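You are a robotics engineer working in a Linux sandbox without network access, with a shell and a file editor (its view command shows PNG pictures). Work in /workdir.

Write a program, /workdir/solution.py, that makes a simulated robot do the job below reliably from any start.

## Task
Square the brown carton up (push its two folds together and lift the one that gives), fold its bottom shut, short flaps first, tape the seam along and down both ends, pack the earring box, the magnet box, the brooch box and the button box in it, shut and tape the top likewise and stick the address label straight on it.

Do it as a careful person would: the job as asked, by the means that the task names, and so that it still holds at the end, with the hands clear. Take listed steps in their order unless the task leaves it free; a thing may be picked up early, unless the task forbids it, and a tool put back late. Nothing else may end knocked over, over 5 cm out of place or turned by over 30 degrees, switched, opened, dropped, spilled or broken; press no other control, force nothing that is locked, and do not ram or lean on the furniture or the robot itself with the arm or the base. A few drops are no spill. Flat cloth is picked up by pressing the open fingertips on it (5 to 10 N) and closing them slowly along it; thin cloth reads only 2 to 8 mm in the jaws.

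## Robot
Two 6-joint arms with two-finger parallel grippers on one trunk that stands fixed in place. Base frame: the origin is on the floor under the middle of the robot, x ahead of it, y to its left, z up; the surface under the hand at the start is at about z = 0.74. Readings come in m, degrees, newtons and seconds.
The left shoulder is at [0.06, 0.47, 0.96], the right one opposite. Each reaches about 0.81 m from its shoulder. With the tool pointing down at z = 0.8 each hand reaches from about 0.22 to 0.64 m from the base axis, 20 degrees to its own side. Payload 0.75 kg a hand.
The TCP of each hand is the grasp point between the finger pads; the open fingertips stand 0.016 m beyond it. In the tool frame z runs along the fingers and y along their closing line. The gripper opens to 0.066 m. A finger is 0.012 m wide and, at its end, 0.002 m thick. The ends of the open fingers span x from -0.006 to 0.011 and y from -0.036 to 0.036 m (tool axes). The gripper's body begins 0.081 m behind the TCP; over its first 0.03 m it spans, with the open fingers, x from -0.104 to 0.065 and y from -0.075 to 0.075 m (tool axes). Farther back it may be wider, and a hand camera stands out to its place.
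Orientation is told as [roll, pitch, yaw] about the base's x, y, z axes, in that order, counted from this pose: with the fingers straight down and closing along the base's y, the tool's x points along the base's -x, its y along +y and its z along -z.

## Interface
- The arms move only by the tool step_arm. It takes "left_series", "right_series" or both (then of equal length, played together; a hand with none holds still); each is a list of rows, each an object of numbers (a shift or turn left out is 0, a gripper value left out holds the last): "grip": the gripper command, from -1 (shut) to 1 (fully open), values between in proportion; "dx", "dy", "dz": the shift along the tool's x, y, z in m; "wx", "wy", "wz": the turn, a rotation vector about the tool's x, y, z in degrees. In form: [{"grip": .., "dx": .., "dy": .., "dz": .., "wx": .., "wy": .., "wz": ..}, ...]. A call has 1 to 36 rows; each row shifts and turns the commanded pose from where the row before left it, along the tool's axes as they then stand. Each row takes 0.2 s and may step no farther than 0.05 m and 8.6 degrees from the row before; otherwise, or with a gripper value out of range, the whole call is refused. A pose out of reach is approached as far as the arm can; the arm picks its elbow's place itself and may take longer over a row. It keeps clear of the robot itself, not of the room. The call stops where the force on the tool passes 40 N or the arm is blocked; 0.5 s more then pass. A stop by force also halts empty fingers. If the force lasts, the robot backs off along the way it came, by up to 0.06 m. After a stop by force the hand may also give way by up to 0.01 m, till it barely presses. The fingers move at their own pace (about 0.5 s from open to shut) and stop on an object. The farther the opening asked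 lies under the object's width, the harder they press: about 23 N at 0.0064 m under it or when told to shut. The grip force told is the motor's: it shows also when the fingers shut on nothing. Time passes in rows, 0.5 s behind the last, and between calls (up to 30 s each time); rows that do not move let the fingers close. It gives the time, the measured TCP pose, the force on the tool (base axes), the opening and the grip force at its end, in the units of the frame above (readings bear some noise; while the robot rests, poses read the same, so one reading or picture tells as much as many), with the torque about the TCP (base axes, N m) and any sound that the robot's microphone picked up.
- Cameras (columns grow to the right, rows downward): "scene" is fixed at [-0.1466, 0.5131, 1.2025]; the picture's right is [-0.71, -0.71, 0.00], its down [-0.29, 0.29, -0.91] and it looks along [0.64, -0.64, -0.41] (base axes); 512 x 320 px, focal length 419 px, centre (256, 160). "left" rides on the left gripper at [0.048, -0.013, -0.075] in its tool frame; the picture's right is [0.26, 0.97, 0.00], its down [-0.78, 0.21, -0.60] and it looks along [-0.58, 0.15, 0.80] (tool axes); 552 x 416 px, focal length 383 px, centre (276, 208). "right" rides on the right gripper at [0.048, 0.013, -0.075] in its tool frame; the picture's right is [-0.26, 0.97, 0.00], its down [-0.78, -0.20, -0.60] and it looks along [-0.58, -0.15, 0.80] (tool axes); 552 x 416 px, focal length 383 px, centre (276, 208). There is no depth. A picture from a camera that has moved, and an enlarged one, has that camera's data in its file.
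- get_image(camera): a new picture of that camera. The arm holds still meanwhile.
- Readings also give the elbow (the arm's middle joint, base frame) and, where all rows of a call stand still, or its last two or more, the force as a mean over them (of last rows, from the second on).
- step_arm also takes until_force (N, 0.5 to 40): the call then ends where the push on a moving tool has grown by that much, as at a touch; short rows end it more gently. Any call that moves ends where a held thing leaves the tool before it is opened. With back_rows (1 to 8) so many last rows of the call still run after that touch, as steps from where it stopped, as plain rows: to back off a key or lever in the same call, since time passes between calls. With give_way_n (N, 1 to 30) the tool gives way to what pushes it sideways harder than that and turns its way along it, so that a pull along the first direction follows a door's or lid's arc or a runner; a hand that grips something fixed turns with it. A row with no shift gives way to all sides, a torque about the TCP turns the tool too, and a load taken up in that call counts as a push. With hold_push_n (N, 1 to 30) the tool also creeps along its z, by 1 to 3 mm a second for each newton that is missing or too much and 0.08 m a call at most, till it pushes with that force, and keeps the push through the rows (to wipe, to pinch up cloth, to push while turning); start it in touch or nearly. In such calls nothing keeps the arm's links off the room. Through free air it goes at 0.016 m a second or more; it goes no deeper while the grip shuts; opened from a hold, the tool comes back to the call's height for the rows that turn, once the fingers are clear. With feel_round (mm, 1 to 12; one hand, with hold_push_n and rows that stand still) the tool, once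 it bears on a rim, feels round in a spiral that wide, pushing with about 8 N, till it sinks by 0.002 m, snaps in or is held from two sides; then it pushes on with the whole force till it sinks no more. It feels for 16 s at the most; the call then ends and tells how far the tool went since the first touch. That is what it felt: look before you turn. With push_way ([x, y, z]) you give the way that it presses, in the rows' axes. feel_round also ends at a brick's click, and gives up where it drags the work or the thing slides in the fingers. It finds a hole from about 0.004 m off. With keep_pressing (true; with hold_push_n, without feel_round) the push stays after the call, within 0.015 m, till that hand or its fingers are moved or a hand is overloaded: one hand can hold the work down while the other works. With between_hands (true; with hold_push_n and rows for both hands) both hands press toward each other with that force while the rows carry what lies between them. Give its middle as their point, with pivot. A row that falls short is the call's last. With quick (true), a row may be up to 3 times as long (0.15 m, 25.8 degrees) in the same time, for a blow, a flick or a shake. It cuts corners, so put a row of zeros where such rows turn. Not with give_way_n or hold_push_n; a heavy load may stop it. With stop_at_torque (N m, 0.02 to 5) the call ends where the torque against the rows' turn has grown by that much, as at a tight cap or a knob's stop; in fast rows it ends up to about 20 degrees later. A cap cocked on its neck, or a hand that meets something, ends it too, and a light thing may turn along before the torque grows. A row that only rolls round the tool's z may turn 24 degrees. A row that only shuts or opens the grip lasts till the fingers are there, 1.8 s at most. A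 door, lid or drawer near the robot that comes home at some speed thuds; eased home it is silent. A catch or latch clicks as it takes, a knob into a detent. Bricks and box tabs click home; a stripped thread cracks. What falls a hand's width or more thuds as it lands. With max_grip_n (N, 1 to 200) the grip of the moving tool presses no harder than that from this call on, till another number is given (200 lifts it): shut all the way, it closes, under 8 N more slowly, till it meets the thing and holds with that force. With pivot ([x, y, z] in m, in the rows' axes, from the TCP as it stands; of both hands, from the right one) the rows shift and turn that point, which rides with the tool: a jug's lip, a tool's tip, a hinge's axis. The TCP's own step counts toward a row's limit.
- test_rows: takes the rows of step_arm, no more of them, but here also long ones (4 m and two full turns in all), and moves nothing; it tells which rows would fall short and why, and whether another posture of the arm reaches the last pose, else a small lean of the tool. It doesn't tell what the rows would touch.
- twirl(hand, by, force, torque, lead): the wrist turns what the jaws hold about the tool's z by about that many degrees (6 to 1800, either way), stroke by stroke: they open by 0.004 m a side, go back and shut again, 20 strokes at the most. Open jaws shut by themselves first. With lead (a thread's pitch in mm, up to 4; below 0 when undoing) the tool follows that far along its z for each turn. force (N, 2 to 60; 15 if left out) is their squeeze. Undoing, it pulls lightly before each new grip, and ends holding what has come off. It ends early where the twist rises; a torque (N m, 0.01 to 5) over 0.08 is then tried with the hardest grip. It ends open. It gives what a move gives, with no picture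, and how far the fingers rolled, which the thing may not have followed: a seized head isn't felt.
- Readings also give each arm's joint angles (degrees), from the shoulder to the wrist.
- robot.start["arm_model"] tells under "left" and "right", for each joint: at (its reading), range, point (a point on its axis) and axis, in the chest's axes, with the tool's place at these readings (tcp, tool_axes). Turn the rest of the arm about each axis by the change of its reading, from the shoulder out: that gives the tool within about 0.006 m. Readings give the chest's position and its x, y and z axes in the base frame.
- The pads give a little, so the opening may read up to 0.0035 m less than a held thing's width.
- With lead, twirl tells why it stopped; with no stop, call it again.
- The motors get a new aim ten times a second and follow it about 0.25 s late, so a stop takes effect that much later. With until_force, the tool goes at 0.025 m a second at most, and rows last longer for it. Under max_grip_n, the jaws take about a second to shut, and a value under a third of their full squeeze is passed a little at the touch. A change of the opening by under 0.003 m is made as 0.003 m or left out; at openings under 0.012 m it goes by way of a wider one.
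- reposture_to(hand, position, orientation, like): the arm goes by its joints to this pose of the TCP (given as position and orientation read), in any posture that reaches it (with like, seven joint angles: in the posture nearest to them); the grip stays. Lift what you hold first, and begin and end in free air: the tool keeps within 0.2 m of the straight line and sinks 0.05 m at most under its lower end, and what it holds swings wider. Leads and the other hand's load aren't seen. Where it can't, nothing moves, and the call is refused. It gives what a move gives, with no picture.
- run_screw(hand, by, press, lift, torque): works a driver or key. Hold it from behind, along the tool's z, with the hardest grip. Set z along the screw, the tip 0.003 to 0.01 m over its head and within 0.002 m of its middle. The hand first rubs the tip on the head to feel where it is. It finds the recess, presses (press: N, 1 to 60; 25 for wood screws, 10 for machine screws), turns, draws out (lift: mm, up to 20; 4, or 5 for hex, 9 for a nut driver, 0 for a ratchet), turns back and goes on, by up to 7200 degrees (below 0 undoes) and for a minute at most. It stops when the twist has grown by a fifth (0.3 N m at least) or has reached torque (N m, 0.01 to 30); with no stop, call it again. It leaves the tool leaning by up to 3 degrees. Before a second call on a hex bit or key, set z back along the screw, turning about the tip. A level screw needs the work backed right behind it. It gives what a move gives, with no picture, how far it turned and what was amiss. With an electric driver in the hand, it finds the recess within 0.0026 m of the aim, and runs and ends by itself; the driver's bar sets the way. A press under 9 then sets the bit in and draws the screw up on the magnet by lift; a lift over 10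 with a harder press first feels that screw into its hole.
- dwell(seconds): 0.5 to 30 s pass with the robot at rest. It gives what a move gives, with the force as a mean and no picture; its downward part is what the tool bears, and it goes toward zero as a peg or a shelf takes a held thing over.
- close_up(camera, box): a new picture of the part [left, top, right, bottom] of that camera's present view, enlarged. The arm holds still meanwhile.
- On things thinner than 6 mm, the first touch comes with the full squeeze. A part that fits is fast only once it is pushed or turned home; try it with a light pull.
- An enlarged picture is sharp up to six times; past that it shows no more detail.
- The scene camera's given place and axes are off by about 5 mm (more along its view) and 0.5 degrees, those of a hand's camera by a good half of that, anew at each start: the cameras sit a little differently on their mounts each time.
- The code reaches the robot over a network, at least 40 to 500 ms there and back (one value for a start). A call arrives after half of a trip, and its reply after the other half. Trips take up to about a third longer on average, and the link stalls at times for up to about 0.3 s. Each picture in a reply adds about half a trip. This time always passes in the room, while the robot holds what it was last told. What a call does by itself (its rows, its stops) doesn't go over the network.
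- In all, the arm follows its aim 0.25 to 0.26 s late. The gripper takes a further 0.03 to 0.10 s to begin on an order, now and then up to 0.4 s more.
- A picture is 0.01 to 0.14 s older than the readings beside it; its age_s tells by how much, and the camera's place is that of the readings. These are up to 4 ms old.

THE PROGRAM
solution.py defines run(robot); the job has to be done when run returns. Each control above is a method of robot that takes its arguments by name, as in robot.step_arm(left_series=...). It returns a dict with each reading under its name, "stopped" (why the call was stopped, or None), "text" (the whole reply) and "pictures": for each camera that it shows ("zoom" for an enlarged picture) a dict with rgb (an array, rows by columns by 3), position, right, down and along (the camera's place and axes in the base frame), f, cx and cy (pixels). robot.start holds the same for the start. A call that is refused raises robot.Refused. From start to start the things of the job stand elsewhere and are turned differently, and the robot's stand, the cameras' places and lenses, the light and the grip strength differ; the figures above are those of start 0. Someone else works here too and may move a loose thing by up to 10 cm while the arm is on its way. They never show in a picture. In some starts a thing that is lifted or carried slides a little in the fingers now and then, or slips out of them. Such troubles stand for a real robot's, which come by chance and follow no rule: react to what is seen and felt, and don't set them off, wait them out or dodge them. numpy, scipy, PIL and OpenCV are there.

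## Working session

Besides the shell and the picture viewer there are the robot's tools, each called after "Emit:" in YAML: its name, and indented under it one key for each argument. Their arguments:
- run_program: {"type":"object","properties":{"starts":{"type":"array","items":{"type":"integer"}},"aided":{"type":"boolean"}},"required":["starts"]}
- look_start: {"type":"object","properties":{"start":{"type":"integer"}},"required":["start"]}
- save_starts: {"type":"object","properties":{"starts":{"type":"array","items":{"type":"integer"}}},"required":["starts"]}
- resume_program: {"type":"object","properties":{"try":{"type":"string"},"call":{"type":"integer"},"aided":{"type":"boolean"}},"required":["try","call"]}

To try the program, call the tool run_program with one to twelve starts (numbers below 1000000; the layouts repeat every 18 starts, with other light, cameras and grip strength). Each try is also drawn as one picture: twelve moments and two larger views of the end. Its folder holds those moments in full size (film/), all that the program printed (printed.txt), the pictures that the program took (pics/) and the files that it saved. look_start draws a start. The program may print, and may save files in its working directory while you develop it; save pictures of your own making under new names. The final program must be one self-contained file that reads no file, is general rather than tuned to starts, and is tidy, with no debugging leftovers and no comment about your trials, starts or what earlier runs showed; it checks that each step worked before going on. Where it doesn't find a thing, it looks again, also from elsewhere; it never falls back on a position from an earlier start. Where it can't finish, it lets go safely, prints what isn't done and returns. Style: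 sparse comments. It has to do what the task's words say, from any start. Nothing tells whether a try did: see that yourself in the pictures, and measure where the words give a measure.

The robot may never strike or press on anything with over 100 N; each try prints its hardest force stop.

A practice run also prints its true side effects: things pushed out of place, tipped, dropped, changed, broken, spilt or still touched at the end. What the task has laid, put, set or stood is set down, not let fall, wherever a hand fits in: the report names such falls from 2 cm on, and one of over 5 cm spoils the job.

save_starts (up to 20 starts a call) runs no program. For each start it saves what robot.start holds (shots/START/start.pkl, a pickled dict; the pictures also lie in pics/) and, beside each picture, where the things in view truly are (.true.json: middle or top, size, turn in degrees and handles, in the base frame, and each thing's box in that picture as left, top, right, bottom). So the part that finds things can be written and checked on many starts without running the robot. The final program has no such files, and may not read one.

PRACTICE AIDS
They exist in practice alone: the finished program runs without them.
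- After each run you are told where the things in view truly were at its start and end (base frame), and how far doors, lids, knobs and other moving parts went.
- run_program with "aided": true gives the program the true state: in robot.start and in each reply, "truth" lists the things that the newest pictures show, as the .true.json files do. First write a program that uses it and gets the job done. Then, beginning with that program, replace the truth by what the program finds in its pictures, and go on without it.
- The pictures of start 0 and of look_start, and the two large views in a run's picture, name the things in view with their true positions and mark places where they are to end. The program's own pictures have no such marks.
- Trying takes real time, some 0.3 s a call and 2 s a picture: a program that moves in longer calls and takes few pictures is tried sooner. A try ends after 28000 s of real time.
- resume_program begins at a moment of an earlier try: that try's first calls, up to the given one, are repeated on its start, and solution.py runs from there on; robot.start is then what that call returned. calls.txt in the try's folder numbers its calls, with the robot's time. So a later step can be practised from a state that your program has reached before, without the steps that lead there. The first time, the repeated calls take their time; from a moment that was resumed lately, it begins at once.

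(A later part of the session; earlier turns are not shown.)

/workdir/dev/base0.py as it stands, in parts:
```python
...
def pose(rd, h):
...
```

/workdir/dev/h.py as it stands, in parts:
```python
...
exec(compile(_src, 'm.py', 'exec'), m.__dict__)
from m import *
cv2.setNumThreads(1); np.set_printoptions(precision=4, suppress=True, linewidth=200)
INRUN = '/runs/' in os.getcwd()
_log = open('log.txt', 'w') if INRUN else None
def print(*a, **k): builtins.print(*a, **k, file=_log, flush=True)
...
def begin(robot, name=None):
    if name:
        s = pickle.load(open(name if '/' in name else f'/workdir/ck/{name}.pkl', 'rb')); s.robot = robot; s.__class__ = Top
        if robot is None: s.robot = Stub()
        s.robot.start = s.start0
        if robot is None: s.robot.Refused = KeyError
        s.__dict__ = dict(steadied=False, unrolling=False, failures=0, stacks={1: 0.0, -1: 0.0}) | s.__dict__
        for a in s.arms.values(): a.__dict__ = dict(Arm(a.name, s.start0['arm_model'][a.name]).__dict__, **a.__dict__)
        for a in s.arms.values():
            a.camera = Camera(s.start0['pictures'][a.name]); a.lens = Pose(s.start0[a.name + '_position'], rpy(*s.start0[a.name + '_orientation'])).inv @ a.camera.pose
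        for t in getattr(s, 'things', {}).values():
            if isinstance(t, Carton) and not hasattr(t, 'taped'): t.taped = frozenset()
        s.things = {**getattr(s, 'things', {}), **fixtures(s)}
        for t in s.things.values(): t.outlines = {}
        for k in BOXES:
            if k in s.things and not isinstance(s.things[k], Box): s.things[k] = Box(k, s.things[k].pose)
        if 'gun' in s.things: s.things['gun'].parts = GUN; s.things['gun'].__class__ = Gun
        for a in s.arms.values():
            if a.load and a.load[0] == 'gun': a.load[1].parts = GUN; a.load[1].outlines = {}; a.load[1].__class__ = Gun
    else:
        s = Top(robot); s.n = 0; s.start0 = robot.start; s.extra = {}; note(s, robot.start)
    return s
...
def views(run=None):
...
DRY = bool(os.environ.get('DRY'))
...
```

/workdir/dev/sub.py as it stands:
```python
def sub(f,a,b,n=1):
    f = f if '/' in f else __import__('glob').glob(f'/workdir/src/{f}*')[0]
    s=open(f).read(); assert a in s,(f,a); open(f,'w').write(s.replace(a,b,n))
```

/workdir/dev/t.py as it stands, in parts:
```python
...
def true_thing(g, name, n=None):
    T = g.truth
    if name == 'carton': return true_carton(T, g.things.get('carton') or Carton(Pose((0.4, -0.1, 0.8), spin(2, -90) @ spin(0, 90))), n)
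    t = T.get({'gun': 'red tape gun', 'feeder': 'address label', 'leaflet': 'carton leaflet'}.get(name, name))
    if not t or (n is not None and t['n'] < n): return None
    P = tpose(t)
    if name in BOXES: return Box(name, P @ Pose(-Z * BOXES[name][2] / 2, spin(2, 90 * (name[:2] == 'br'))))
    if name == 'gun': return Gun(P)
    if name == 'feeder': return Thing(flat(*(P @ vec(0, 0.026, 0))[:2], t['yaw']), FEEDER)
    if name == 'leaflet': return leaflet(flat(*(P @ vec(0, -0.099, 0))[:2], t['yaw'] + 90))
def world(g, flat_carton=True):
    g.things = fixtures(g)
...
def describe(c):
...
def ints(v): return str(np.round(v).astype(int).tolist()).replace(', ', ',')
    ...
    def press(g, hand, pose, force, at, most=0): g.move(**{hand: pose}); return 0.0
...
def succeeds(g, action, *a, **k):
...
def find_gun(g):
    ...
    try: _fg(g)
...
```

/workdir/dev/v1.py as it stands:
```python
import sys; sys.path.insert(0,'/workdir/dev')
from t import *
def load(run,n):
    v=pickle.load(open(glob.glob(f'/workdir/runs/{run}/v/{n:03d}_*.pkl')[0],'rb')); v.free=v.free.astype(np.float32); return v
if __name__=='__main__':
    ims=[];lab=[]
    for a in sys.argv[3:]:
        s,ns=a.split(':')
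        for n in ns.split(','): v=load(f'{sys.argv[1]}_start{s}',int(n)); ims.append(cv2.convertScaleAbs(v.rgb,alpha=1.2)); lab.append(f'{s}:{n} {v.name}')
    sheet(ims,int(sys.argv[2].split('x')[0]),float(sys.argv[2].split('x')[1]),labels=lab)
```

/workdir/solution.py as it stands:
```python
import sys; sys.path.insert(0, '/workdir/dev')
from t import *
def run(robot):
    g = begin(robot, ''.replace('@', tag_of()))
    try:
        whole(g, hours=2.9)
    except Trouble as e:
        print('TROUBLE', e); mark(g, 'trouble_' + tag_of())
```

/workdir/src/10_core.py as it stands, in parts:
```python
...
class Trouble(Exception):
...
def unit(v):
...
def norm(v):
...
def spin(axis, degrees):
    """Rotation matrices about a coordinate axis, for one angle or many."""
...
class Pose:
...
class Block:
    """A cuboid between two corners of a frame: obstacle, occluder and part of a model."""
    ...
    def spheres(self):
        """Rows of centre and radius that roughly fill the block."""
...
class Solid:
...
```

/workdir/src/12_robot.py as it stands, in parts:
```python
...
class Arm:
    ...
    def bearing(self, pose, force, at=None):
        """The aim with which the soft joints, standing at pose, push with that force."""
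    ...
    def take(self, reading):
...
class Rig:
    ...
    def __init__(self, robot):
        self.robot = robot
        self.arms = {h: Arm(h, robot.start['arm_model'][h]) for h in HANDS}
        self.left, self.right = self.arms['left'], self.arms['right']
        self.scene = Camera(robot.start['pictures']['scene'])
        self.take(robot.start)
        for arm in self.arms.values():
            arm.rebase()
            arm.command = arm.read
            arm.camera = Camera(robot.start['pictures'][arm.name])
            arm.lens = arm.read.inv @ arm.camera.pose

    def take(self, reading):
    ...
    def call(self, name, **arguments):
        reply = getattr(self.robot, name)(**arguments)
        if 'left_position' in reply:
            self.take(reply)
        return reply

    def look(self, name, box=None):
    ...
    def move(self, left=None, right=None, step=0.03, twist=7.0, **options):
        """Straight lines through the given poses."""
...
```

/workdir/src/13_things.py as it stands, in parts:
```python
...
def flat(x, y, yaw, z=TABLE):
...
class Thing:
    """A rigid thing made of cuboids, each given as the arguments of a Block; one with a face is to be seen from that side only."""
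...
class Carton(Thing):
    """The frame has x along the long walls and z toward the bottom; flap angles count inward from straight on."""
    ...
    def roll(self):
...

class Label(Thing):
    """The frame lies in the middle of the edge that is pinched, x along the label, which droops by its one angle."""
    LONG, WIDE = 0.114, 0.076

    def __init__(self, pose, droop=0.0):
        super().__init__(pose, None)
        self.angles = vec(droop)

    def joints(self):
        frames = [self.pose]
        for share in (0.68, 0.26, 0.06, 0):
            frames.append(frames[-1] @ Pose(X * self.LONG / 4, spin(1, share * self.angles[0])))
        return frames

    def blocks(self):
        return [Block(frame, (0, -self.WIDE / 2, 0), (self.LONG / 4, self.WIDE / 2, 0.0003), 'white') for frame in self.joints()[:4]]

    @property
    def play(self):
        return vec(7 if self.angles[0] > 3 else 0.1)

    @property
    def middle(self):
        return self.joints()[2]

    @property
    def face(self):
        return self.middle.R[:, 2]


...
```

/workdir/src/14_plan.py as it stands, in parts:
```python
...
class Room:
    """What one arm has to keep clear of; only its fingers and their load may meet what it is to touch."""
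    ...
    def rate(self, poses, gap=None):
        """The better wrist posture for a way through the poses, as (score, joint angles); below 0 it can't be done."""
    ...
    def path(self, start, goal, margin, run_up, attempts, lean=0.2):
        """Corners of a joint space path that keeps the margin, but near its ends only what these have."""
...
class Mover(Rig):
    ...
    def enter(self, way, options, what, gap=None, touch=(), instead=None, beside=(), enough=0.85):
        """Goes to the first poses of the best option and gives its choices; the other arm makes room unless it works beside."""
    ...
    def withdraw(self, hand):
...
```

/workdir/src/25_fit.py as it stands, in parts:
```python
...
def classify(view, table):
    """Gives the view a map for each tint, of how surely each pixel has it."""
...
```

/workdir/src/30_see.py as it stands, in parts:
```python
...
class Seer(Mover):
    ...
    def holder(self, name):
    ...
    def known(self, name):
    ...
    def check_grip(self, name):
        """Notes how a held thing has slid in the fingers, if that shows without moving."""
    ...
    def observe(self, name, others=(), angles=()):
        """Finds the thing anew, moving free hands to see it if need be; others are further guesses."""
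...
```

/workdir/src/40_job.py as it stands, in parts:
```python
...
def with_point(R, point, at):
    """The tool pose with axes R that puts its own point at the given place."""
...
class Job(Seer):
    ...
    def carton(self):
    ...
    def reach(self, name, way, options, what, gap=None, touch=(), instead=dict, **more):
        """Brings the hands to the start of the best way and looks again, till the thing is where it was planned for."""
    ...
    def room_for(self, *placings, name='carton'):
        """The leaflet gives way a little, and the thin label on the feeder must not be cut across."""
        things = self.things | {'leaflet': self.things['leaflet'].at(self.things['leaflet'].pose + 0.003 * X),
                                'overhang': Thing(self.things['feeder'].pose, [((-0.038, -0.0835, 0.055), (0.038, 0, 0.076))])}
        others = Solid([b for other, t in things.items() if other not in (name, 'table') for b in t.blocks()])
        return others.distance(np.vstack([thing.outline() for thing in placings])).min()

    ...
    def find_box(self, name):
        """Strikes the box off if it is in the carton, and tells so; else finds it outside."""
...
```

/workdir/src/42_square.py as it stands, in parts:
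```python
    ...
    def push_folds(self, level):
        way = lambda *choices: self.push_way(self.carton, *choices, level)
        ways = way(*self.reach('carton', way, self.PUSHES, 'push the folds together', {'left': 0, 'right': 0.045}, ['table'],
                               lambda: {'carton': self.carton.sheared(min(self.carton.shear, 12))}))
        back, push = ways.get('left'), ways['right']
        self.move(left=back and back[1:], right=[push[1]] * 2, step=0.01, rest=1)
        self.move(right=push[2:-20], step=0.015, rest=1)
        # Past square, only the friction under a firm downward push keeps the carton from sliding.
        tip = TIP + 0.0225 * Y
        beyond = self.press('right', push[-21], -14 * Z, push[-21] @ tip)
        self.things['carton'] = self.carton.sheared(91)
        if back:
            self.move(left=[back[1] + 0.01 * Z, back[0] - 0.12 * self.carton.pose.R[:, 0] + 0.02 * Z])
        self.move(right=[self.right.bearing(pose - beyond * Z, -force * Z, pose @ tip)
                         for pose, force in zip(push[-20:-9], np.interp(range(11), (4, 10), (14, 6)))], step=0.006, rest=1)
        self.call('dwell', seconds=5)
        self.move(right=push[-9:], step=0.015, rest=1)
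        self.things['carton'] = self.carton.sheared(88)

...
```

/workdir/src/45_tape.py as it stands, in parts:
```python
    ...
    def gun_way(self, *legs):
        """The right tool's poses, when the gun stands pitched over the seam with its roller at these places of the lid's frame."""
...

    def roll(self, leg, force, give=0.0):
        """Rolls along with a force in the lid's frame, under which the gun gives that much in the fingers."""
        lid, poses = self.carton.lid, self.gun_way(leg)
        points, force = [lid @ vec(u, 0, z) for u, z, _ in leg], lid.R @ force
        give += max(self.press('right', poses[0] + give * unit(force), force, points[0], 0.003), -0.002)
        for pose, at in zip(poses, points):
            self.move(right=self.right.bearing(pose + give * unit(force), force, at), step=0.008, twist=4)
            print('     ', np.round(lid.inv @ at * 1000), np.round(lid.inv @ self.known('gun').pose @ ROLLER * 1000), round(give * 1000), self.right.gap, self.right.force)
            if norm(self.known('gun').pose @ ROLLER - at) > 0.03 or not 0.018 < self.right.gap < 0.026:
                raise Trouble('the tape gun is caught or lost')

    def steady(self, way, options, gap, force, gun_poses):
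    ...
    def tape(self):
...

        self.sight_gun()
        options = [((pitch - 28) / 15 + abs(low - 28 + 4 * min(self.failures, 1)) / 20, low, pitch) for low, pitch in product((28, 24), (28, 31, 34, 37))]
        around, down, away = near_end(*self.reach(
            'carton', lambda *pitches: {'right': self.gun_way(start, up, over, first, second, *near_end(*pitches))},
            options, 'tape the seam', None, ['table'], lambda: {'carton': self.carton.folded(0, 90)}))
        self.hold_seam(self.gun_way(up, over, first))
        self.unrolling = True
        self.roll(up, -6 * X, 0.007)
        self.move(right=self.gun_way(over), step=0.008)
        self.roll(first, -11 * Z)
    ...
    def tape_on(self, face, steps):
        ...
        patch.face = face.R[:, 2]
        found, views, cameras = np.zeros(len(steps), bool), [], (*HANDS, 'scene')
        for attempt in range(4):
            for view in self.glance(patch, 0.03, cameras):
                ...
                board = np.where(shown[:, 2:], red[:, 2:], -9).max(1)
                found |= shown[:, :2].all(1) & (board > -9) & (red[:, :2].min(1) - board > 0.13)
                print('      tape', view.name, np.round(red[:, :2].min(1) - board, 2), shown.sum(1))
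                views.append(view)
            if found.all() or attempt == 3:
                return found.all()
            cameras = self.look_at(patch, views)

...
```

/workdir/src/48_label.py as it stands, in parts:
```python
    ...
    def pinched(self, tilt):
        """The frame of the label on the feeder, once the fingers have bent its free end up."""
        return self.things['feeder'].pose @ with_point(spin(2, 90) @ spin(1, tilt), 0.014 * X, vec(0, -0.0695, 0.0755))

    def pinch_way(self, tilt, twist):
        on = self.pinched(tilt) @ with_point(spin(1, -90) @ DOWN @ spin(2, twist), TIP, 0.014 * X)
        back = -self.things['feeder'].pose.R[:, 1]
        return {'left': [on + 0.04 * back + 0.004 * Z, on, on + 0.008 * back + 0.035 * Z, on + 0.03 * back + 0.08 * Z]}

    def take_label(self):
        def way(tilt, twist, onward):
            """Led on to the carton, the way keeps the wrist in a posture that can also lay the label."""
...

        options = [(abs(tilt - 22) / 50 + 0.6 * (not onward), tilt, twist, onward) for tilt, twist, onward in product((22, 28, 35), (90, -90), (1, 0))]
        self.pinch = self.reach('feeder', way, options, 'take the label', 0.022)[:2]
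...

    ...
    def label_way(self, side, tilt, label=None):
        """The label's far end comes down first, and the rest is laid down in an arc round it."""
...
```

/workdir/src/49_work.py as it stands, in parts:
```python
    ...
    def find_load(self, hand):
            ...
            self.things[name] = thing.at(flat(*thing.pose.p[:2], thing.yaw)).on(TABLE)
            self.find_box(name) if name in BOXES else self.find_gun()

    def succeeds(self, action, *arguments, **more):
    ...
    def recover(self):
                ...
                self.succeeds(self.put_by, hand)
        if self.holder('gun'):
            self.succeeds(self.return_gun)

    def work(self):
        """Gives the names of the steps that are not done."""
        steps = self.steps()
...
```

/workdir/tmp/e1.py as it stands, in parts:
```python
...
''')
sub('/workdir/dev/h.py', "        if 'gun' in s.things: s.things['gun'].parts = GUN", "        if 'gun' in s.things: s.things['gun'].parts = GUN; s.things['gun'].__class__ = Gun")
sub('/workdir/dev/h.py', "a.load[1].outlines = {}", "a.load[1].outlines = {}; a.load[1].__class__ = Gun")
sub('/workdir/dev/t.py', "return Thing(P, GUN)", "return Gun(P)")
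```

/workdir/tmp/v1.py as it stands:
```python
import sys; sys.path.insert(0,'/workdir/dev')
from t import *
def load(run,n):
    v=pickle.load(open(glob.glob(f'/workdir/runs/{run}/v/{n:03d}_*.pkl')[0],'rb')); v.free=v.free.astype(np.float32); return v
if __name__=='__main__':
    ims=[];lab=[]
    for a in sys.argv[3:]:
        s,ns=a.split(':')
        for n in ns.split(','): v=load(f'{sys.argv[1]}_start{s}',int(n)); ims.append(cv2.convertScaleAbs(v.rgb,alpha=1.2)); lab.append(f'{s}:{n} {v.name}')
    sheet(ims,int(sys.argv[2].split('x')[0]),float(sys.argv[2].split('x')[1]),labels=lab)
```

```bash
cd /workdir; sed -n 190,331p src/40_job.py
```

```text
        for most in (160, 166, 172):
            if self.carton.upper[1::2].min() < 82:
                if self.carton.upper[::2].max() > 15:
                    self.long_flaps(-60)
                self.bring(self.carton.roll, places, near=0.03)
                self.short_flaps(most)
            if self.carton.upper[1::2].min() > 82:
                if self.carton.upper[::2].min() < -12:
                    self.long_flaps(35)
                self.long_flaps(90)
                if self.carton.upper[::2].min() > 30:
                    return
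        raise Trouble('the flaps do not fold')

    # ------------------------------------------------------------ boxes

    @staticmethod
    def box_way(get_box, hand):
        def way(turned, askew, tilt, sway, off):
            box = get_box()
            pose = (box.pose @ Pose(0 * Z, spin(2, turned)) @ Pose((off, 0, max(box.size[2] - 0.008, 0.022)), spin(2, askew))
                    @ Pose(0 * Z, spin(0, sway) @ spin(1, -tilt) @ DOWN))
            return {hand: [pose - 0.04 * pose.R[:, 2] + 0.02 * Z, pose, pose + 0.04 * Z]}
        return way

    @staticmethod
    def box_grips(box, packing=False):
        length = box.size[0]
        ways = product(range(0, 360, 90 if length < 0.055 else 180), *(((0,), (22, 26), (0,), (0,)) if packing else
                       ((0, 15, -15), (22, 10, 0, 35, -15, 46, -30, -42), (0, 13, -13), (0, length / 2 - 0.017, 0.017 - length / 2))))
        return [(abs(tilt - 22) / 300 + abs(sway) / 60 + abs(askew) / 60 + 0.12 * bool(off), turned, askew, tilt, sway, off)
                for turned, askew, tilt, sway, off in ways]

    def can_take(self, box, hand, packing=False, least=0.1):
        instead = {box.name: box} | ({'carton': self.open_carton()} if packing else {})
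        return self.choose(self.box_way(lambda: box, hand), self.box_grips(box, packing), 0.066, [box.name, 'table', 'beyond'], instead,
                           enough=0, least=least)

    def take_box(self, name, hand, packing=False):
        way = self.box_way(lambda: self.things[name], hand)
        for attempt in range(4):
            grip = self.reach(name, way, self.box_grips(self.things[name], packing), f'pick the {name} up', 0.066, ['table', 'beyond'])
            (_, on, above), box = way(*grip)[hand], self.things[name]
            self.move(**{hand: on}, step=0.012, rest=1)
            if abs(self.grip(hand, 0, rest=4, max_grip_n=14) - box.size[1]) < 0.006:
                self.hold(hand, name, box)
                self.move(**{hand: above}, step=0.015, rest=1)
                if self.holds(hand):
                    return
            self.let_go(hand, 0.066)
            self.move(**{hand: above}, step=0.015, rest=1)
            self.observe(name)
        raise Trouble(f'the {name} cannot be picked up')

    def holds(self, hand):
        return self.arms[hand].gap > 0.012

    def let_go(self, hand, gap):
        arm = self.arms[hand]
        if arm.load:
            self.things[arm.load[0]] = self.known(arm.load[0])
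        arm.load, arm.held, arm.weight = None, np.zeros((0, 4)), 0.0
        self.grip(hand, gap, rest=2)

    def box_grip(self, hand):
        """The tool in the frame of the box it holds, that frame turned so that x runs across the jaws."""
        grip = self.arms[hand].load[1].pose.inv
        return Pose(0 * Z, spin(2, -90 * round((heading(grip.R[:, 1]) - 90) / 90))) @ grip

    def set_down(self, hand, places, instead=None):
        """Sets the held box down at one of the places (cost, x, y), if possible so that the left hand can take it up well."""
        self.check_grip(self.arms[hand].load[0])
        name, box = self.arms[hand].load
        others = [t for other, t in {**self.things, **(instead or {})}.items() if other not in ('table', 'beyond')]
        solid = Solid([b for t in others for b in t.blocks()]
                      + [Block(t.pose, (-0.014, -0.047, 0), (0.014, 0.047, 0.02)) for t in others if isinstance(t, Box)])
        outline, grip = box.at(Pose(0 * Z)).blocks()[0].points(0.015), self.box_grip(hand)

        def way(x, y, yaw, ready):
            place = flat(x, y, yaw)
            points, poses = place @ outline, [place @ grip + Z * up for up in (0.05, 0.0005)]
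            if (points[:, 0].min() > self.edge and points[:, 1].max() < 0.355 and solid.distance(points).min() > 0.008
                    and (not ready or self.can_take(box.at(place), 'left', hand == 'left', 0.35))):
                return {hand: poses}

        options = [(cost + 0.03 * (yaw % 90 > 0) + 0.2 * (norm(self.known(name).pose.p[:2] - (x, y)) < 0.02) + 0.4 * (not ready), x, y, yaw, ready)
                   for cost, x, y in places for yaw, ready in product(range(0, 360, 30), (True, False))]
        above, on = way(*self.enter(way, options, f'put the {name} aside', None, ['table', 'beyond'], instead, enough=0.3))[hand]
        self.settle(hand)
        self.move(**{hand: on}, step=0.01, rest=2)
        self.let_go(hand, 0.066)
        self.move(**{hand: above}, step=0.015, rest=1)
        self.observe(name)

    def put_by(self, hand):
        """The right hand puts its box within the left one's reach, the left hand out of the carton's way."""
        if hand == 'right':
            self.set_down(hand, [(np.hypot(x - 0.34, y - 0.02) * 3, x, y)
                                 for x, y in product(np.arange(0.29, 0.48, 0.02), np.arange(-0.08, 0.12, 0.02))])
        else:
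            self.set_down(hand, [((0.33 - y) * 3 + abs(x - self.edge) * 0.3, x, y)
                                 for x, y in product(self.edge + np.arange(0.027, 0.3, 0.015), np.arange(0.2, 0.331, 0.016))],
                          {'later': self.open_carton()})

    def park(self, name):
        box = self.things[name]
        for hand in ('right', 'left')[bool(self.can_take(box, 'left') or not self.can_take(box, 'right')):]:
            self.take_box(name, hand)
            self.put_by(hand)

    def pack(self, name):
        """Sets the box on the lower of two stacks, which stand in the middle to leave the short flaps room."""
        if not self.can_take(self.things[name], 'left', packing=True):
            self.park(name)
        self.take_box(name, 'left', packing=True)
        length, width, height = self.left.load[1].size
        side, under = min(self.stacks.items(), key=lambda stack: stack[1])

        def way():
            floor = self.carton.lid - Z * (2 * Carton.LID - Carton.BOARD - under)
            place = floor @ Pose(Y * side * (Carton.WIDE / 2 - length / 2 - 0.003), spin(2, side * 90))
            inward = floor.R[:, 1] * -side
            return {'left': [place @ self.box_grip('left') + inward * a + Z * up for a, up in
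                             ((0.012, 0.16 - under), (0.012, 0.1 - under), (0.006, 0.07 - under), (0, 0.03), (0, -0.002))]}

        self.reach('carton', way, [(0,)], f'pack the {name}', touch=[*BOXES, 'table'])
        self.check_grip(name)
        self.enter(way, [(0,)], f'pack the {name}', touch=[*BOXES, 'carton', 'table'])
        poses = way()['left']
        self.move(left=poses[1:], step=0.01, rest=2)
        self.let_go('left', width + 0.008)
        self.move(left=[poses[-1] + 0.03 * Z] + poses[-3::-1], step=0.015, rest=1)
        if self.find_box(name):
            self.stacks[side] += height

    def find_box(self, name):
        """Strikes the box off if it is in the carton, and tells so; else finds it outside."""
        if self.carton.roll != -180 or not self.contains(name):
            self.observe(name)
            if (np.abs(self.carton.lid.inv @ self.things[name].pose.p + Carton.LID * Z) > (0.09, 0.06, Carton.LID)).any():
                return False
        return bool(self.things.pop(name))
```

```bash
cd /workdir; grep -n "FEEDER" src/*.py dev/*.py; sed -n 140,220p dev/t.py; sed -n 1,30p src/10_core.py; cat dev/build.py; cat dev/all
```

```text
src/13_things.py:173:FEEDER = [((-0.059, -0.05, 0), (0.059, 0.058, 0.074), 'slate'), ((-0.038, -0.0835, 0.075), (0.038, 0.0315, 0.076), 'paper')]
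src/30_see.py:21:        models = {'feeder': Thing(flat(0, 0, 0), FEEDER), 'gun': Gun(flat(0, 0, 0)).on(TABLE),
dev/t.py:28:    if name == 'feeder': return Thing(flat(*(P @ vec(0, 0.026, 0))[:2], t['yaw']), FEEDER)
    for name, f in S[names.index(first):names.index(last or names[-1]) + 1]:
        print('==', name, g.n); f(); mark(g, f'{name}_{tag_of()}')
def spy(g, *names):
    for name in names:
        def wrap_(f, name=name):
            def w(s, *a, **k):
                r = f(s, *a, **k)
                if not DRY:
                    n = s.n + 1; zoom_at(s, s.carton.lid.p, 0.15); c = true_thing(s, 'carton', n); t = s.truth.get('red tape gun'); e = ''
                    if s.holder('gun') and t['n'] >= n: e = 'gun true-model ' + ints(s.carton.lid.R.T @ (s.gauge @ vec(*t['centre']) - s.known('gun').pose.p) * 1000) + ' roller ' + ints(s.carton.lid.inv @ (s.known('gun').pose @ ROLLER) * 1000)
                    print(f'   {name} -> {r} #{s.n}', c and describe(c.at(s.gauge @ c.pose)), 'F', ints(s.left.force), ints(s.right.force), 'gap', s.right.gap, e)
                return r
            return w
        setattr(Job, name, wrap_(getattr(Job, name)))
def gun_state(g, tag=''):
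    if DRY: return
    n = g.n + 1; g.look('right'); t = g.truth['red tape gun']; T = g.right.now; M = T @ GUN_GRIP.inv
    c, h = M.inv @ vec(*t['centre']), M.inv @ vec(*t['handles'][0]); d = c - h
    print(f"   gun {tag} #{g.n} {'OLD' if t['n'] < n else ''} centre in model {np.round(c * 1000)} droop {np.degrees(np.arctan2(-d[2], d[0])):.1f} inplane {np.degrees(np.arctan2(d[1], d[0])) - 10.2:.1f} gap {g.right.gap} t {g.reading['clock']}")
def landmarks(g, run):
    V = list(views(run).values())[:23]
    for v in V: v.pose = g.scene.pose if v.name == 'scene' else g.arms[v.name].true_camera(v.told, v.read_q)
    F = [features(v) for v in V]; P, S = link_features(V, F, 0.005); D = []; W = []
    for i, p, u, w in S:
        f = F[int(i)]; k = np.abs(f[0] - (u, w)).sum(1).argmin()
        if norm(V[int(i)].project(P[int(p)]) - (u, w)) < 1.5: D.append(f[1][k]); W.append(P[int(p)])
    return np.array(W), np.array(D)
def locate(v, L):
    px, d = features(v); W, D = L
    cost = 2 - 2 * d @ D.T; cost[np.linalg.norm(px[:, None] - v.project(W)[None], axis=2) > 60] = 9
    k = cost.argmin(1); ok = cost.min(1) < 0.25; A, B = W[k[ok]], px[ok]; p0 = v.pose
    K = np.array([[v.f, 0, v.centre[0]], [0, v.f, v.centre[1]], [0, 0, 1]])
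    if ok.sum() < 8: return None
    good, r, t, inl = cv2.solvePnPRansac(A, B, K, None, reprojectionError=1.5, iterationsCount=3000)
    if not good: return None
    inl = inl[:, 0]; r, t = cv2.solvePnPRefineLM(A[inl], B[inl], K, None, r, t)
    return Pose(t[:, 0], cv2.Rodrigues(r)[0]).inv, len(inl)
_versus = versus
def versus(g, name, n):
    if name != 'label': return _versus(g, name, n)
    t = g.truth.get('address label'); mine = g.known(name); P = mine.corner_points()
    return f"err {ints(((P.min(0) + P.max(0)) / 2 - g.gauge @ vec(*t['centre'])) * 1000)} yaw {wrap(mine.yaw - t['yaw'] - heading(g.gauge.R[:, 0]), 90):.1f} droop {mine.angles[0]:.0f} true {t['tilt']} {t['foot_top_z']}" if t and t['n'] >= n and hasattr(g, 'gauge') else ''
_drag = Job.drag
def drag_(g, *m_): print('   DRAG', short([ints(np.r_[m_[0]] * 1000), *m_[1:]]), 'from', ints(g.carton.ground.p[:2] * 1000), round(g.carton.yaw, 1)); _drag(g, *m_); print('   NOW', ints(g.carton.ground.p[:2] * 1000), round(g.carton.yaw, 1))
drag_.__name__ = 'drag'; Job.drag = drag_
def let_fall(g, rng):
    lid = flat(0.412, -0.135, -42, rng.choice([0.843, 0.915]))
    way = lambda: {'right': [lid @ with_point(spin(1, 80) @ spin(0, 90), ROLLER, vec(0.13, 0, 0.09)) @ g.right.load[1].pose.inv]}
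    track = g.route(Room(g, 'right'), g.choose(way, [(0,)])[1]['right'][0], 0.024); cut = int(rng.integers(6, len(track)))
    g.play({'right': track[:cut]}, rest=1); print('DROP', cut, len(track), describe(g.known('gun')))
    g.grip('right', 0.04, rest=4); g.grip('right', 0.0, rest=2)
def gun_truth(g, tag):
    g.look('scene'); t = g.truth['red tape gun']; c, h = (g.gauge @ vec(*p) for p in (t['centre'], t['handles'][0]))
    print('   TRUE', tag, 'OLD' * (t['n'] < g.n), ints(c * 1000), 'yaw', t['yaw'], 'tilt', t['tilt'], 'handle', ints((h - c) * 1000), 'mine', describe(g.known('gun')), ints(g.known('gun').pose.R[:, 2] * 100), 'home', ints(g.gun_home.p * 1000))
    return c, t
_fg = Seer.find_gun
def find_gun(g):
    n = g.n; t0 = time.process_time()
    try: _fg(g)
    finally:
        F = LAST['fit']; print(f'   find_gun #{n}-{g.n} a{F.agreement:.2f}/{len(F.hits)} blur {F.blur * 1000:.1f} {time.process_time() - t0:.0f}s')
        if g.truth: gun_truth(g, 'found')
if not DRY: Seer.find_gun = find_gun
"""Erects a flat carton, tapes its bottom, packs four boxes, tapes its top and labels it."""
import copy
from contextlib import suppress
from functools import cache
from itertools import product

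import cv2
import numpy as np
from scipy import ndimage, sparse
from scipy.optimize import least_squares
from scipy.sparse.linalg import spsolve
from scipy.spatial.transform import Rotation

X, Y, Z = np.eye(3)
TABLE = 0.74
HANDS = ('left', 'right')
DOWN = np.diag([-1.0, 1.0, -1.0])
CUBE = np.array(list(product((-1, 1), repeat=3)))


class Trouble(Exception):
    pass


class Strayed(Trouble):
    pass


def vec(*v):
    return np.array(v, float)
import glob,sys
src=''.join(open(f).read() for f in sorted(glob.glob('/workdir/src/*.py')))
open('/workdir/dev/m.py','w').write(src)
if len(sys.argv)>1: open('/workdir/solution.py','w').write(src)
#!/usr/bin/env python3
# all [-v] layouts... : dry run of the whole job
import sys, os; os.environ['DRY']='1'; os.environ['OMP_NUM_THREADS']='1'; os.environ['OPENBLAS_NUM_THREADS']='1'; sys.path.insert(0,'/workdir/dev')
from t import *
import io, contextlib, traceback
from multiprocessing import Pool
a=sys.argv[1:]; last_='label'
first_='clear'
if a and a[0][0].isalpha(): last_=a.pop(0)
if a and a[0][0].isalpha(): first_,last_=last_,a.pop(0)
def one(n):
    out=io.StringIO(); t0=time.time()
    with contextlib.redirect_stdout(out):
        os.environ['LAYOUT']=str(n)+'f'*('FAULT' in os.environ); g=begin(None,f'see_{n}'); names=NAMES
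        if first_!='clear':
            ck=f'dry_{names[names.index(first_)-1]}_{n}'
            if not os.path.exists(f'/workdir/ck/{ck}.pkl'): return f'{n}: no checkpoint'
            g=begin(None,ck)
        try:
            if 'FAULT' in os.environ:
                rng=np.random.default_rng(int(os.environ['FAULT'])*100+n); at=sorted(rng.integers(g.n+3,400,size=3).tolist()); play=Rig.play
                def faulty(s,tracks,**k):
                    if at and s.n>=at[0]:
                        at.pop(0); cut=int(rng.integers(1,len(next(iter(tracks.values())))+1)); play(s,{h:t[:cut] for h,t in tracks.items()},**k)
                        for h in tracks:
                            if s.arms[h].load and s.arms[h].load[0] in BOXES and rng.random()<0.3: s.arms[h].gap=0.0; builtins.print('SLIP')
                        raise Trouble('injected')
                    return play(s,tracks,**k)
                Rig.play=faulty
                try: whole(g,first_)
                finally: Rig.play=play
                L=out.getvalue().split('\n'); T=[l[8:70]+' @'+L[i+1][9:].replace(' > move > play','').replace(' > travel','').replace(' > enter','')[:60] for i,l in enumerate(L) if l.startswith('TROUBLE') and 'injected' not in l]
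                end='ok' if 'UNDONE []' in out.getvalue() and not T else ('done' if 'UNDONE []' in out.getvalue() else 'UNDONE')+''.join('\n    '+t for t in T[:3])
            else: steps(g,first_,last_); end='ok'
        except Trouble as e: end=str(e)
        except Exception: end=traceback.format_exc().strip().split('\n')[-1][:120]; builtins.print(traceback.format_exc())
    s=out.getvalue(); open(f'/workdir/tmp/dry_{n}.txt','w').write(s)
    L=s.split('\n'); step=[l for l in L if l.startswith('==')][-1]
    return f'{n}: {step} {end} ({time.time()-t0:.0f}s)'+''.join('\n     '+l[:210] for l in [l for l in L if 'WHY' in l][-int(os.environ.get('W',1)):] if end!='ok')
with Pool(2) as p:
    for r in p.imap(one,[int(x) for x in a] or range(18)): builtins.print(r,flush=True)
```

```bash
cd /workdir; cp -r src tmp/src_089; python3 - <<'EOF'
import sys; sys.path.insert(0,'/workdir/dev')
from sub import sub
sub('13','''FEEDER = [((-0.059, -0.05, 0), (0.059, 0.058, 0.074), 'slate'), ((-0.038, -0.0835, 0.075), (0.038, 0.0315, 0.076), 'paper')]
''','')
sub('13','''class Label(Thing):''','''class Feeder(Thing):
    """The label lies loose on it and juts out toward -y; the angles tell how the label is turned, and shifted in mm."""
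    play = np.full(3, 0.1)

    def __init__(self, pose):
        super().__init__(pose, None)
        self.angles = np.zeros(3)

    @property
    def label(self):
        turned, x, y = self.angles
        return self.pose @ Pose((x / 1000, y / 1000 - 0.026, 0.0755), spin(2, 90 + turned)) @ Pose(-0.0575 * X)

    def blocks(self):
        return [Block(self.pose, (-0.059, -0.05, 0), (0.059, 0.058, 0.074), 'slate'),
                Block(self.label, (0, -0.038, -0.0005), (0.115, 0.038, 0.0005), 'paper')]


class Label(Thing):''')
sub('30',"Thing(flat(0, 0, 0), FEEDER)","Feeder(flat(0, 0, 0))")
sub('/workdir/dev/t.py',"Thing(flat(*(P @ vec(0, 0.026, 0))[:2], t['yaw']), FEEDER)","Feeder(flat(*(P @ vec(0, 0.026, 0))[:2], t['yaw']))")
sub('/workdir/dev/h.py',"        if 'gun' in s.things: s.things['gun'].parts","        if 'feeder' in s.things and not isinstance(s.things['feeder'], Feeder): s.things['feeder'] = Feeder(s.things['feeder'].pose)\n        s.__dict__.setdefault('rips', 0)\n        if 'gun' in s.things: s.things['gun'].parts")
sub('40',"Thing(self.things['feeder'].pose, [((-0.038, -0.0835, 0.055), (0.038, 0, 0.076))])","Thing(self.things['feeder'].label, [((0, -0.038, -0.02), (0.08, 0.038, 0))])")
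sub('48',"self.things['feeder'].pose @ with_point(spin(2, 90) @ spin(1, tilt), 0.014 * X, vec(0, -0.0695, 0.0755))","self.things['feeder'].label @ with_point(spin(1, tilt), 0.014 * X, 0.014 * X)")
sub('48',"back = -self.things['feeder'].pose.R[:, 1]","back = -self.things['feeder'].label.R[:, 0]")
sub('48','''        options = [(abs(tilt - 22) / 50 + 0.6''','''        self.find_label()
        options = [(abs(tilt - 22) / 50 + 0.6''')
sub('48','''    def take_label(self):''','''    def find_label(self):
        """Looks at how the label lies on the feeder."""
        self.things['feeder'].play = np.full(3, 10.0)
        try:
            self.observe('feeder', angles=range(3))
        finally:
            self.things['feeder'].play = Feeder.play

    def take_label(self):''')
sub('42','''            self.move(left=[back[1] + 0.01 * Z, back[0] - 0.12 * self.carton.pose.R[:, 0] + 0.02 * Z])
''','''            self.move(left=[back[1] + 0.01 * Z, back[0]], step=0.015, rest=1)
            self.withdraw('left')
''')
EOF
cat > tmp/a5.py <<'EOF'
import sys; sys.path.insert(0,'/workdir/dev')
from t import *
from v1 import load
g=begin(None,'stand_58'); r='089_start58'; F=g.things['feeder']; F.play=np.full(3,10.0)
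for ns in ((206,),(210,211,212),(1181,1182),(1182,),(110,),(111,149),(101,102),(109,110)):
    V=[load(r,n) for n in ns]; V=[classify(v,g.tables[v.name]) for v in V]
    f=Fit(F,V,Solid(g.things['robot'].blocks()),np.r_[g.LYING,F.play]); print(ns,describe(f.thing),f.thing.angles.round(1),f'{f.agreement:.2f}/{len(f.hits)}',round(f.blur*1000,1),f.doubt[6:].round(1), ints(1000*(f.thing.label@(0.0575*X))))
print('true',g.gauge@vec(0.578,0.113,0.815),g.gauge@vec(0.572,0.095,0.815))
EOF
python3 tmp/a5.py
```

```text
(206,) [598,103,738] yaw -84 [-0.5 -0.1  3.7] 0.19/138 inf [ 9.9 10.   8.1] [576,101,814]
(210, 211, 212) [598,103,738] yaw -83 [ 12.8 -14.1   7. ] 0.29/152 inf [6.5 5.9 2.7] [578,114,814]
(1181, 1182) [601,106,739] yaw -85 [ 15.1 -15.3   6.3] 0.75/170 2.0 [2.  2.5 1.5] [579,119,814]
(1182,) [600,104,738] yaw -85 [ 15.1 -15.8   6.4] 0.65/130 7.5 [2.2 2.5 1.6] [579,118,813]
(110,) [600,104,738] yaw -84 [-0.8  1.2 -2.2] 0.90/59 8.5 [3.7 2.9 3.1] [572,99,813]
(111, 149) [601,109,737] yaw -86 [ 1.1  4.2 -0.7] 0.72/274 5.8 [3.6 3.7 2.2] [575,103,812]
(101, 102) [603,104,739] yaw -85 [ 0.3 -0.8 -3.2] 0.81/107 3.5 [1.6 1.8 6. ] [573,101,815]
(109, 110) [600,104,738] yaw -84 [-0.8  1.2 -2.2] 0.90/59 8.5 [3.7 2.9 3.1] [572,99,813]
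true [0.5781 0.1185 0.8136] [0.5723 0.1005 0.8136]
```

```bash
cd /workdir; python3 - <<'EOF'
import sys; sys.path.insert(0,'/workdir/dev')
from sub import sub
sub('12','''        self.robot = robot
        self.arms''','''        self.robot, self.rips = robot, 0
        self.arms''')
sub('12','''            self.take(reply)
        return reply''','''            self.take(reply)
        self.rips += ' rip' in reply['text']
        return reply''')
sub('45','''    def roll(self, leg, force, give=0.0):
        """Rolls along with a force in the lid's frame, under which the gun gives that much in the fingers."""
        lid, poses = self.carton.lid, self.gun_way(leg)
        points, force = [lid @ vec(u, 0, z) for u, z, _ in leg], lid.R @ force
        give += max(self.press('right', poses[0] + give * unit(force), force, points[0], 0.003), -0.002)
        for pose, at in zip(poses, points):
            self.move(right=self.right.bearing(pose + give * unit(force), force, at), step=0.008, twist=4)
            print('     ', np.round(lid.inv @ at * 1000), np.round(lid.inv @ self.known('gun').pose @ ROLLER * 1000), round(give * 1000), self.right.gap, self.right.force)
            if norm(self.known('gun').pose @ ROLLER - at) > 0.03 or not 0.018 < self.right.gap < 0.026:
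                raise Trouble('the tape gun is caught or lost')
''','''    def roll(self, leg, force, give=0.0, most=0.0):
        """Rolls with a force in the lid's frame; the gun gives in the fingers by give, or up to most where no tape is heard to run."""
        lid, poses, rips = self.carton.lid, self.gun_way(leg), self.rips
        points, force = [lid @ vec(u, 0, z) for u, z, _ in leg], lid.R @ force
        give += max(self.press('right', poses[0] + give * unit(force), force, points[0], 0.006 if most else 0.003), -0.002)
        for pose, at in zip(poses, points):
            for give in np.arange(give, max(give, most) + 0.001, 0.003):
                self.move(right=self.right.bearing(pose + give * unit(force), force, at), step=0.008, twist=4)
                if self.rips > rips:
                    break
            rips = self.rips
            self.check_gun(at)

    def check_gun(self, roller):
        if norm(self.known('gun').pose @ ROLLER - roller) > 0.035 or not 0.018 < self.right.gap < 0.026:
            raise Trouble('the tape gun is caught or lost')
''')
sub('45',"self.roll(up, -6 * X, 0.007)","self.roll(up, -6 * X, 0.007, 0.018)")
sub('45','''        found, views, cameras = np.zeros(len(steps), bool), [], (*HANDS, 'scene')
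        for attempt in range(4):''','''        found, sightings, views, cameras = np.zeros(len(steps), bool), np.zeros(len(steps)), [], (*HANDS, 'scene')
        for attempt in range(7):''')
sub('45','''                found |= shown[:, :2].all(1) & (board > -9) & (red[:, :2].min(1) - board > 0.13)
                print('      tape', view.name, np.round(red[:, :2].min(1) - board, 2), shown.sum(1))
                views.append(view)
            if found.all() or attempt == 3:
                return found.all()
''','''                clear = shown[:, :2].all(1) & (board > -9)
                found |= clear & (red[:, :2].min(1) - board > 0.13)
                sightings += clear
                views.append(view)
            if found.all() or sightings[~found].max() > 3 or attempt == 6:
                return found.all()
''')
sub('40','''        def way():
            floor = self.carton.lid - Z * (2 * Carton.LID - Carton.BOARD - under)''','''        def way(short):
            floor = self.carton.lid - Z * (2 * Carton.LID - Carton.BOARD - under - short)''')
sub('40','''        self.reach('carton', way, [(0,)], f'pack the {name}', touch=[*BOXES, 'table'])
        self.check_grip(name)
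        self.enter(way, [(0,)], f'pack the {name}', touch=[*BOXES, 'carton', 'table'])
        poses = way()['left']
''','''        options = [(short * 10, short) for short in (0, 0.004, 0.008)]
        self.reach('carton', way, options, f'pack the {name}', touch=[*BOXES, 'table'], enough=0)
        self.check_grip(name)
        poses = way(*self.enter(way, options, f'pack the {name}', touch=[*BOXES, 'carton', 'table'], enough=0))['left']
''')
sub('49','''        if self.holder('gun'):
            self.succeeds(self.return_gun)
''','''        if self.holder('gun'):
            self.succeeds(self.return_gun)
        if self.holder('label') and self.failures % 2 == 0:
            self.succeeds(self.return_label)
''')
sub('49','''            self.find_box(name) if name in BOXES else self.find_gun()
''','''            if name in BOXES:
                self.find_box(name)
            else:
                self.find_gun()
''')
sub('10','''from scipy import ndimage, sparse
from scipy.optimize import least_squares
from scipy.sparse.linalg import spsolve
''','''from scipy import ndimage
''')
sub('/workdir/dev/h.py',"from m import *\n","from m import *\nfrom scipy.optimize import least_squares\n")
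open('/workdir/dev/t.py','a').write('''_cg = Job.check_gun
def check_gun(g, at):
    L = g.carton.lid.inv
    print('     ', np.round(L @ at * 1000), np.round(L @ g.known('gun').pose @ ROLLER * 1000), round(1000 * norm(g.right.goal @ g.right.load[1].pose @ ROLLER - at)), g.right.gap, g.right.force); _cg(g, at)
Job.check_gun = check_gun
if not DRY: Job.tape_on = (lambda f: lambda g, *a: (lambda n, r: (print(f'   tape_on #{n}-{g.n} {r}'), r)[1])(g.n, f(g, *a)))(Job.tape_on)
''')
EOF
grep -n "sparse\|spsolve\|least_squares\|print(" src/*.py; sed -n 60,94p src/48_label.py >/dev/null
cat > tmp/a6.py <<'EOF'
import os; os.environ['DRY']='1'
import sys; sys.path.insert(0,'/workdir/dev')
from t import *
for s in (58,57,62):
  g=begin(None,f'seal2_{s}'); print(s,describe(g.carton))
  for twist in (-90,90):
    on=g.pinch_way(22,twist)['left'][1]; base=on.inv@g.pinched(22)
    for skew in (-15,-8,0,8,15):
        lab=Label(base@Pose(0.014*X,spin(2,skew))@Pose(-0.014*X),14); g.left.load=('label',lab); g.left.held=np.vstack([b.spheres() for b in lab.blocks()]); g.left.gap=0.0
        R=Room(g,'left',['carton'])
        print(twist,skew,[[round(max(R.rate(g.label_way(side,t)['left'])[0],-1),1) for t in (15,21,27,33,40,47,54)] for side in (-1,1)])
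EOF
python3 tmp/a6.py | sed 's/np.float64//g; s/[()]//g'
```

```text
src/49_work.py:83:            print(f'{action.__name__}: {trouble}')
src/49_work.py:121:    print('Not done: ' + ', '.join(undone) if undone else 'The carton is packed, taped and labelled.')
58 [419,-143,786] yaw -42 roll 180 [90,90,90,90,90,90,90,90,90]
-90 -15 [[0.9, 0.9, 0.9, 0.9, -1, -1, -1], [0.9, 0.9, 0.9, 0.9, 0.9, 0.0, -1]]
-90 -8 [[0.9, 0.9, 0.9, 0.9, 0.9, -1, -1], [0.9, 0.9, 0.9, 0.9, 0.9, 0.7, -1]]
-90 0 [[0.9, 0.9, 0.9, 0.9, 0.9, -1, -1], [0.9, 0.9, 0.6, 0.6, 0.6, 0.7, -1]]
-90 8 [[0.9, 0.6, 0.4, 0.3, 0.4, 0.7, -1], [0.9, 0.5, -0.0, -0.1, -0.2, 0.4, -1]]
-90 15 [[0.6, 0.3, -0.2, -0.3, -0.3, 0.4, -1], [0.7, 0.5, -0.3, -0.6, -0.2, 0.3, -1]]
90 -15 [[0.7, 0.9, 1.0, 1.0, -1, -1, -1], [0.7, 0.9, 1.0, 1.0, 1.0, -1, -1]]
90 -8 [[0.8, 1.0, 1.0, 1.0, 1.0, -1, -1], [0.9, 1.0, 1.0, 1.0, 1.0, 0.8, -1]]
90 0 [[0.9, 1.0, 0.9, 0.8, 1.0, -1, -1], [0.9, 0.9, 0.5, 0.4, 0.5, 0.8, -1]]
90 8 [[0.9, 0.7, 0.2, 0.1, 0.5, 0.7, -1], [0.9, 0.5, 0.0, -0.3, -0.2, 0.4, -1]]
90 15 [[0.7, 0.3, -0.2, -0.5, -0.2, 0.5, -1], [0.8, 0.5, -0.3, -0.4, -0.2, 0.3, -1]]
57 [421,-135,793] yaw -45 roll -180 [90,90,90,90,90,90,90,90,90]
-90 -15 [[0.9, 0.9, 0.9, 0.9, 0.9, -1, -1], [0.9, 0.9, 0.9, 0.9, 0.9, 0.8, -1]]
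-90 -8 [[1.0, 0.9, 0.9, 0.9, 0.9, -1, -1], [1.0, 1.0, 0.9, 0.8, 0.9, 0.8, -1]]
-90 0 [[1.0, 0.9, 0.6, 0.5, 0.8, 0.7, -1], [1.0, 0.6, 0.2, 0.2, 0.4, 0.8, -1]]
-90 8 [[0.9, 0.4, -0.1, -0.1, 0.2, 0.8, -1], [0.9, 0.2, -0.3, -0.6, -0.2, 0.6, -1]]
-90 15 [[0.7, 0.1, -0.7, -0.7, -0.1, 0.6, -1], [0.7, 0.4, -0.1, -0.1, 0.0, 0.6, -1]]
90 -15 [[0.7, 0.9, 1.0, 0.9, 0.9, -1, -1], [0.7, 0.9, 1.0, 1.0, 1.0, 0.6, -1]]
90 -8 [[0.9, 1.0, 1.0, 0.9, 0.9, -1, -1], [0.9, 1.0, 1.0, 1.0, 1.0, 0.8, -1]]
90 0 [[1.0, 1.0, 0.8, 0.7, 0.9, 0.5, -1], [0.9, 0.7, 0.4, 0.3, 0.4, 0.8, -1]]
90 8 [[0.9, 0.4, 0.1, 0.0, 0.2, 0.8, -1], [0.9, 0.2, -0.3, -0.4, -0.2, 0.6, -1]]
90 15 [[0.7, 0.1, -0.6, -0.7, -0.1, 0.6, -1], [0.8, 0.4, -0.2, -0.3, -0.0, 0.6, -1]]
62 [414,-133,793] yaw -43 roll 179 [89,90,90,90,90,90,90,90,90]
-90 -15 [[0.9, 0.9, 0.9, 0.9, 0.9, -1, -1], [0.9, 0.9, 0.9, 0.9, 0.9, 0.9, -1]]
-90 -8 [[0.9, 0.9, 0.9, 0.9, 0.9, -1, -1], [0.9, 0.9, 0.9, 0.9, 0.9, 0.9, -1]]
-90 0 [[0.9, 0.9, 0.8, 0.7, 0.8, 0.8, -1], [0.9, 0.8, 0.4, 0.3, 0.5, 0.9, -1]]
-90 8 [[0.9, 0.6, 0.1, 0.1, 0.3, 0.8, -1], [0.8, 0.5, -0.1, -0.4, -0.1, 0.5, 0.4]]
-90 15 [[0.6, 0.3, -0.4, -1, -0.2, 0.5, -1], [0.6, 0.3, -0.3, -0.3, -0.2, 0.4, 0.5]]
90 -15 [[0.7, 0.9, 1.0, 1.0, 0.8, -1, -1], [0.7, 0.9, 1.0, 1.0, 1.0, 0.8, -1]]
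90 -8 [[0.9, 1.0, 1.0, 1.0, 1.0, -1, -1], [0.9, 1.0, 1.0, 1.0, 1.0, 0.9, -1]]
90 0 [[0.9, 1.0, 1.0, 0.9, 1.0, 0.7, -1], [0.9, 0.9, 0.6, 0.5, 0.6, 0.9, -1]]
90 8 [[0.9, 0.6, 0.3, 0.2, 0.3, 0.9, -1], [0.9, 0.5, -0.1, -0.2, -0.1, 0.5, 0.3]]
90 15 [[0.7, 0.3, -0.3, -0.4, -0.2, 0.6, -1], [0.8, 0.3, -0.4, -0.5, -0.2, 0.4, 0.6]]
```

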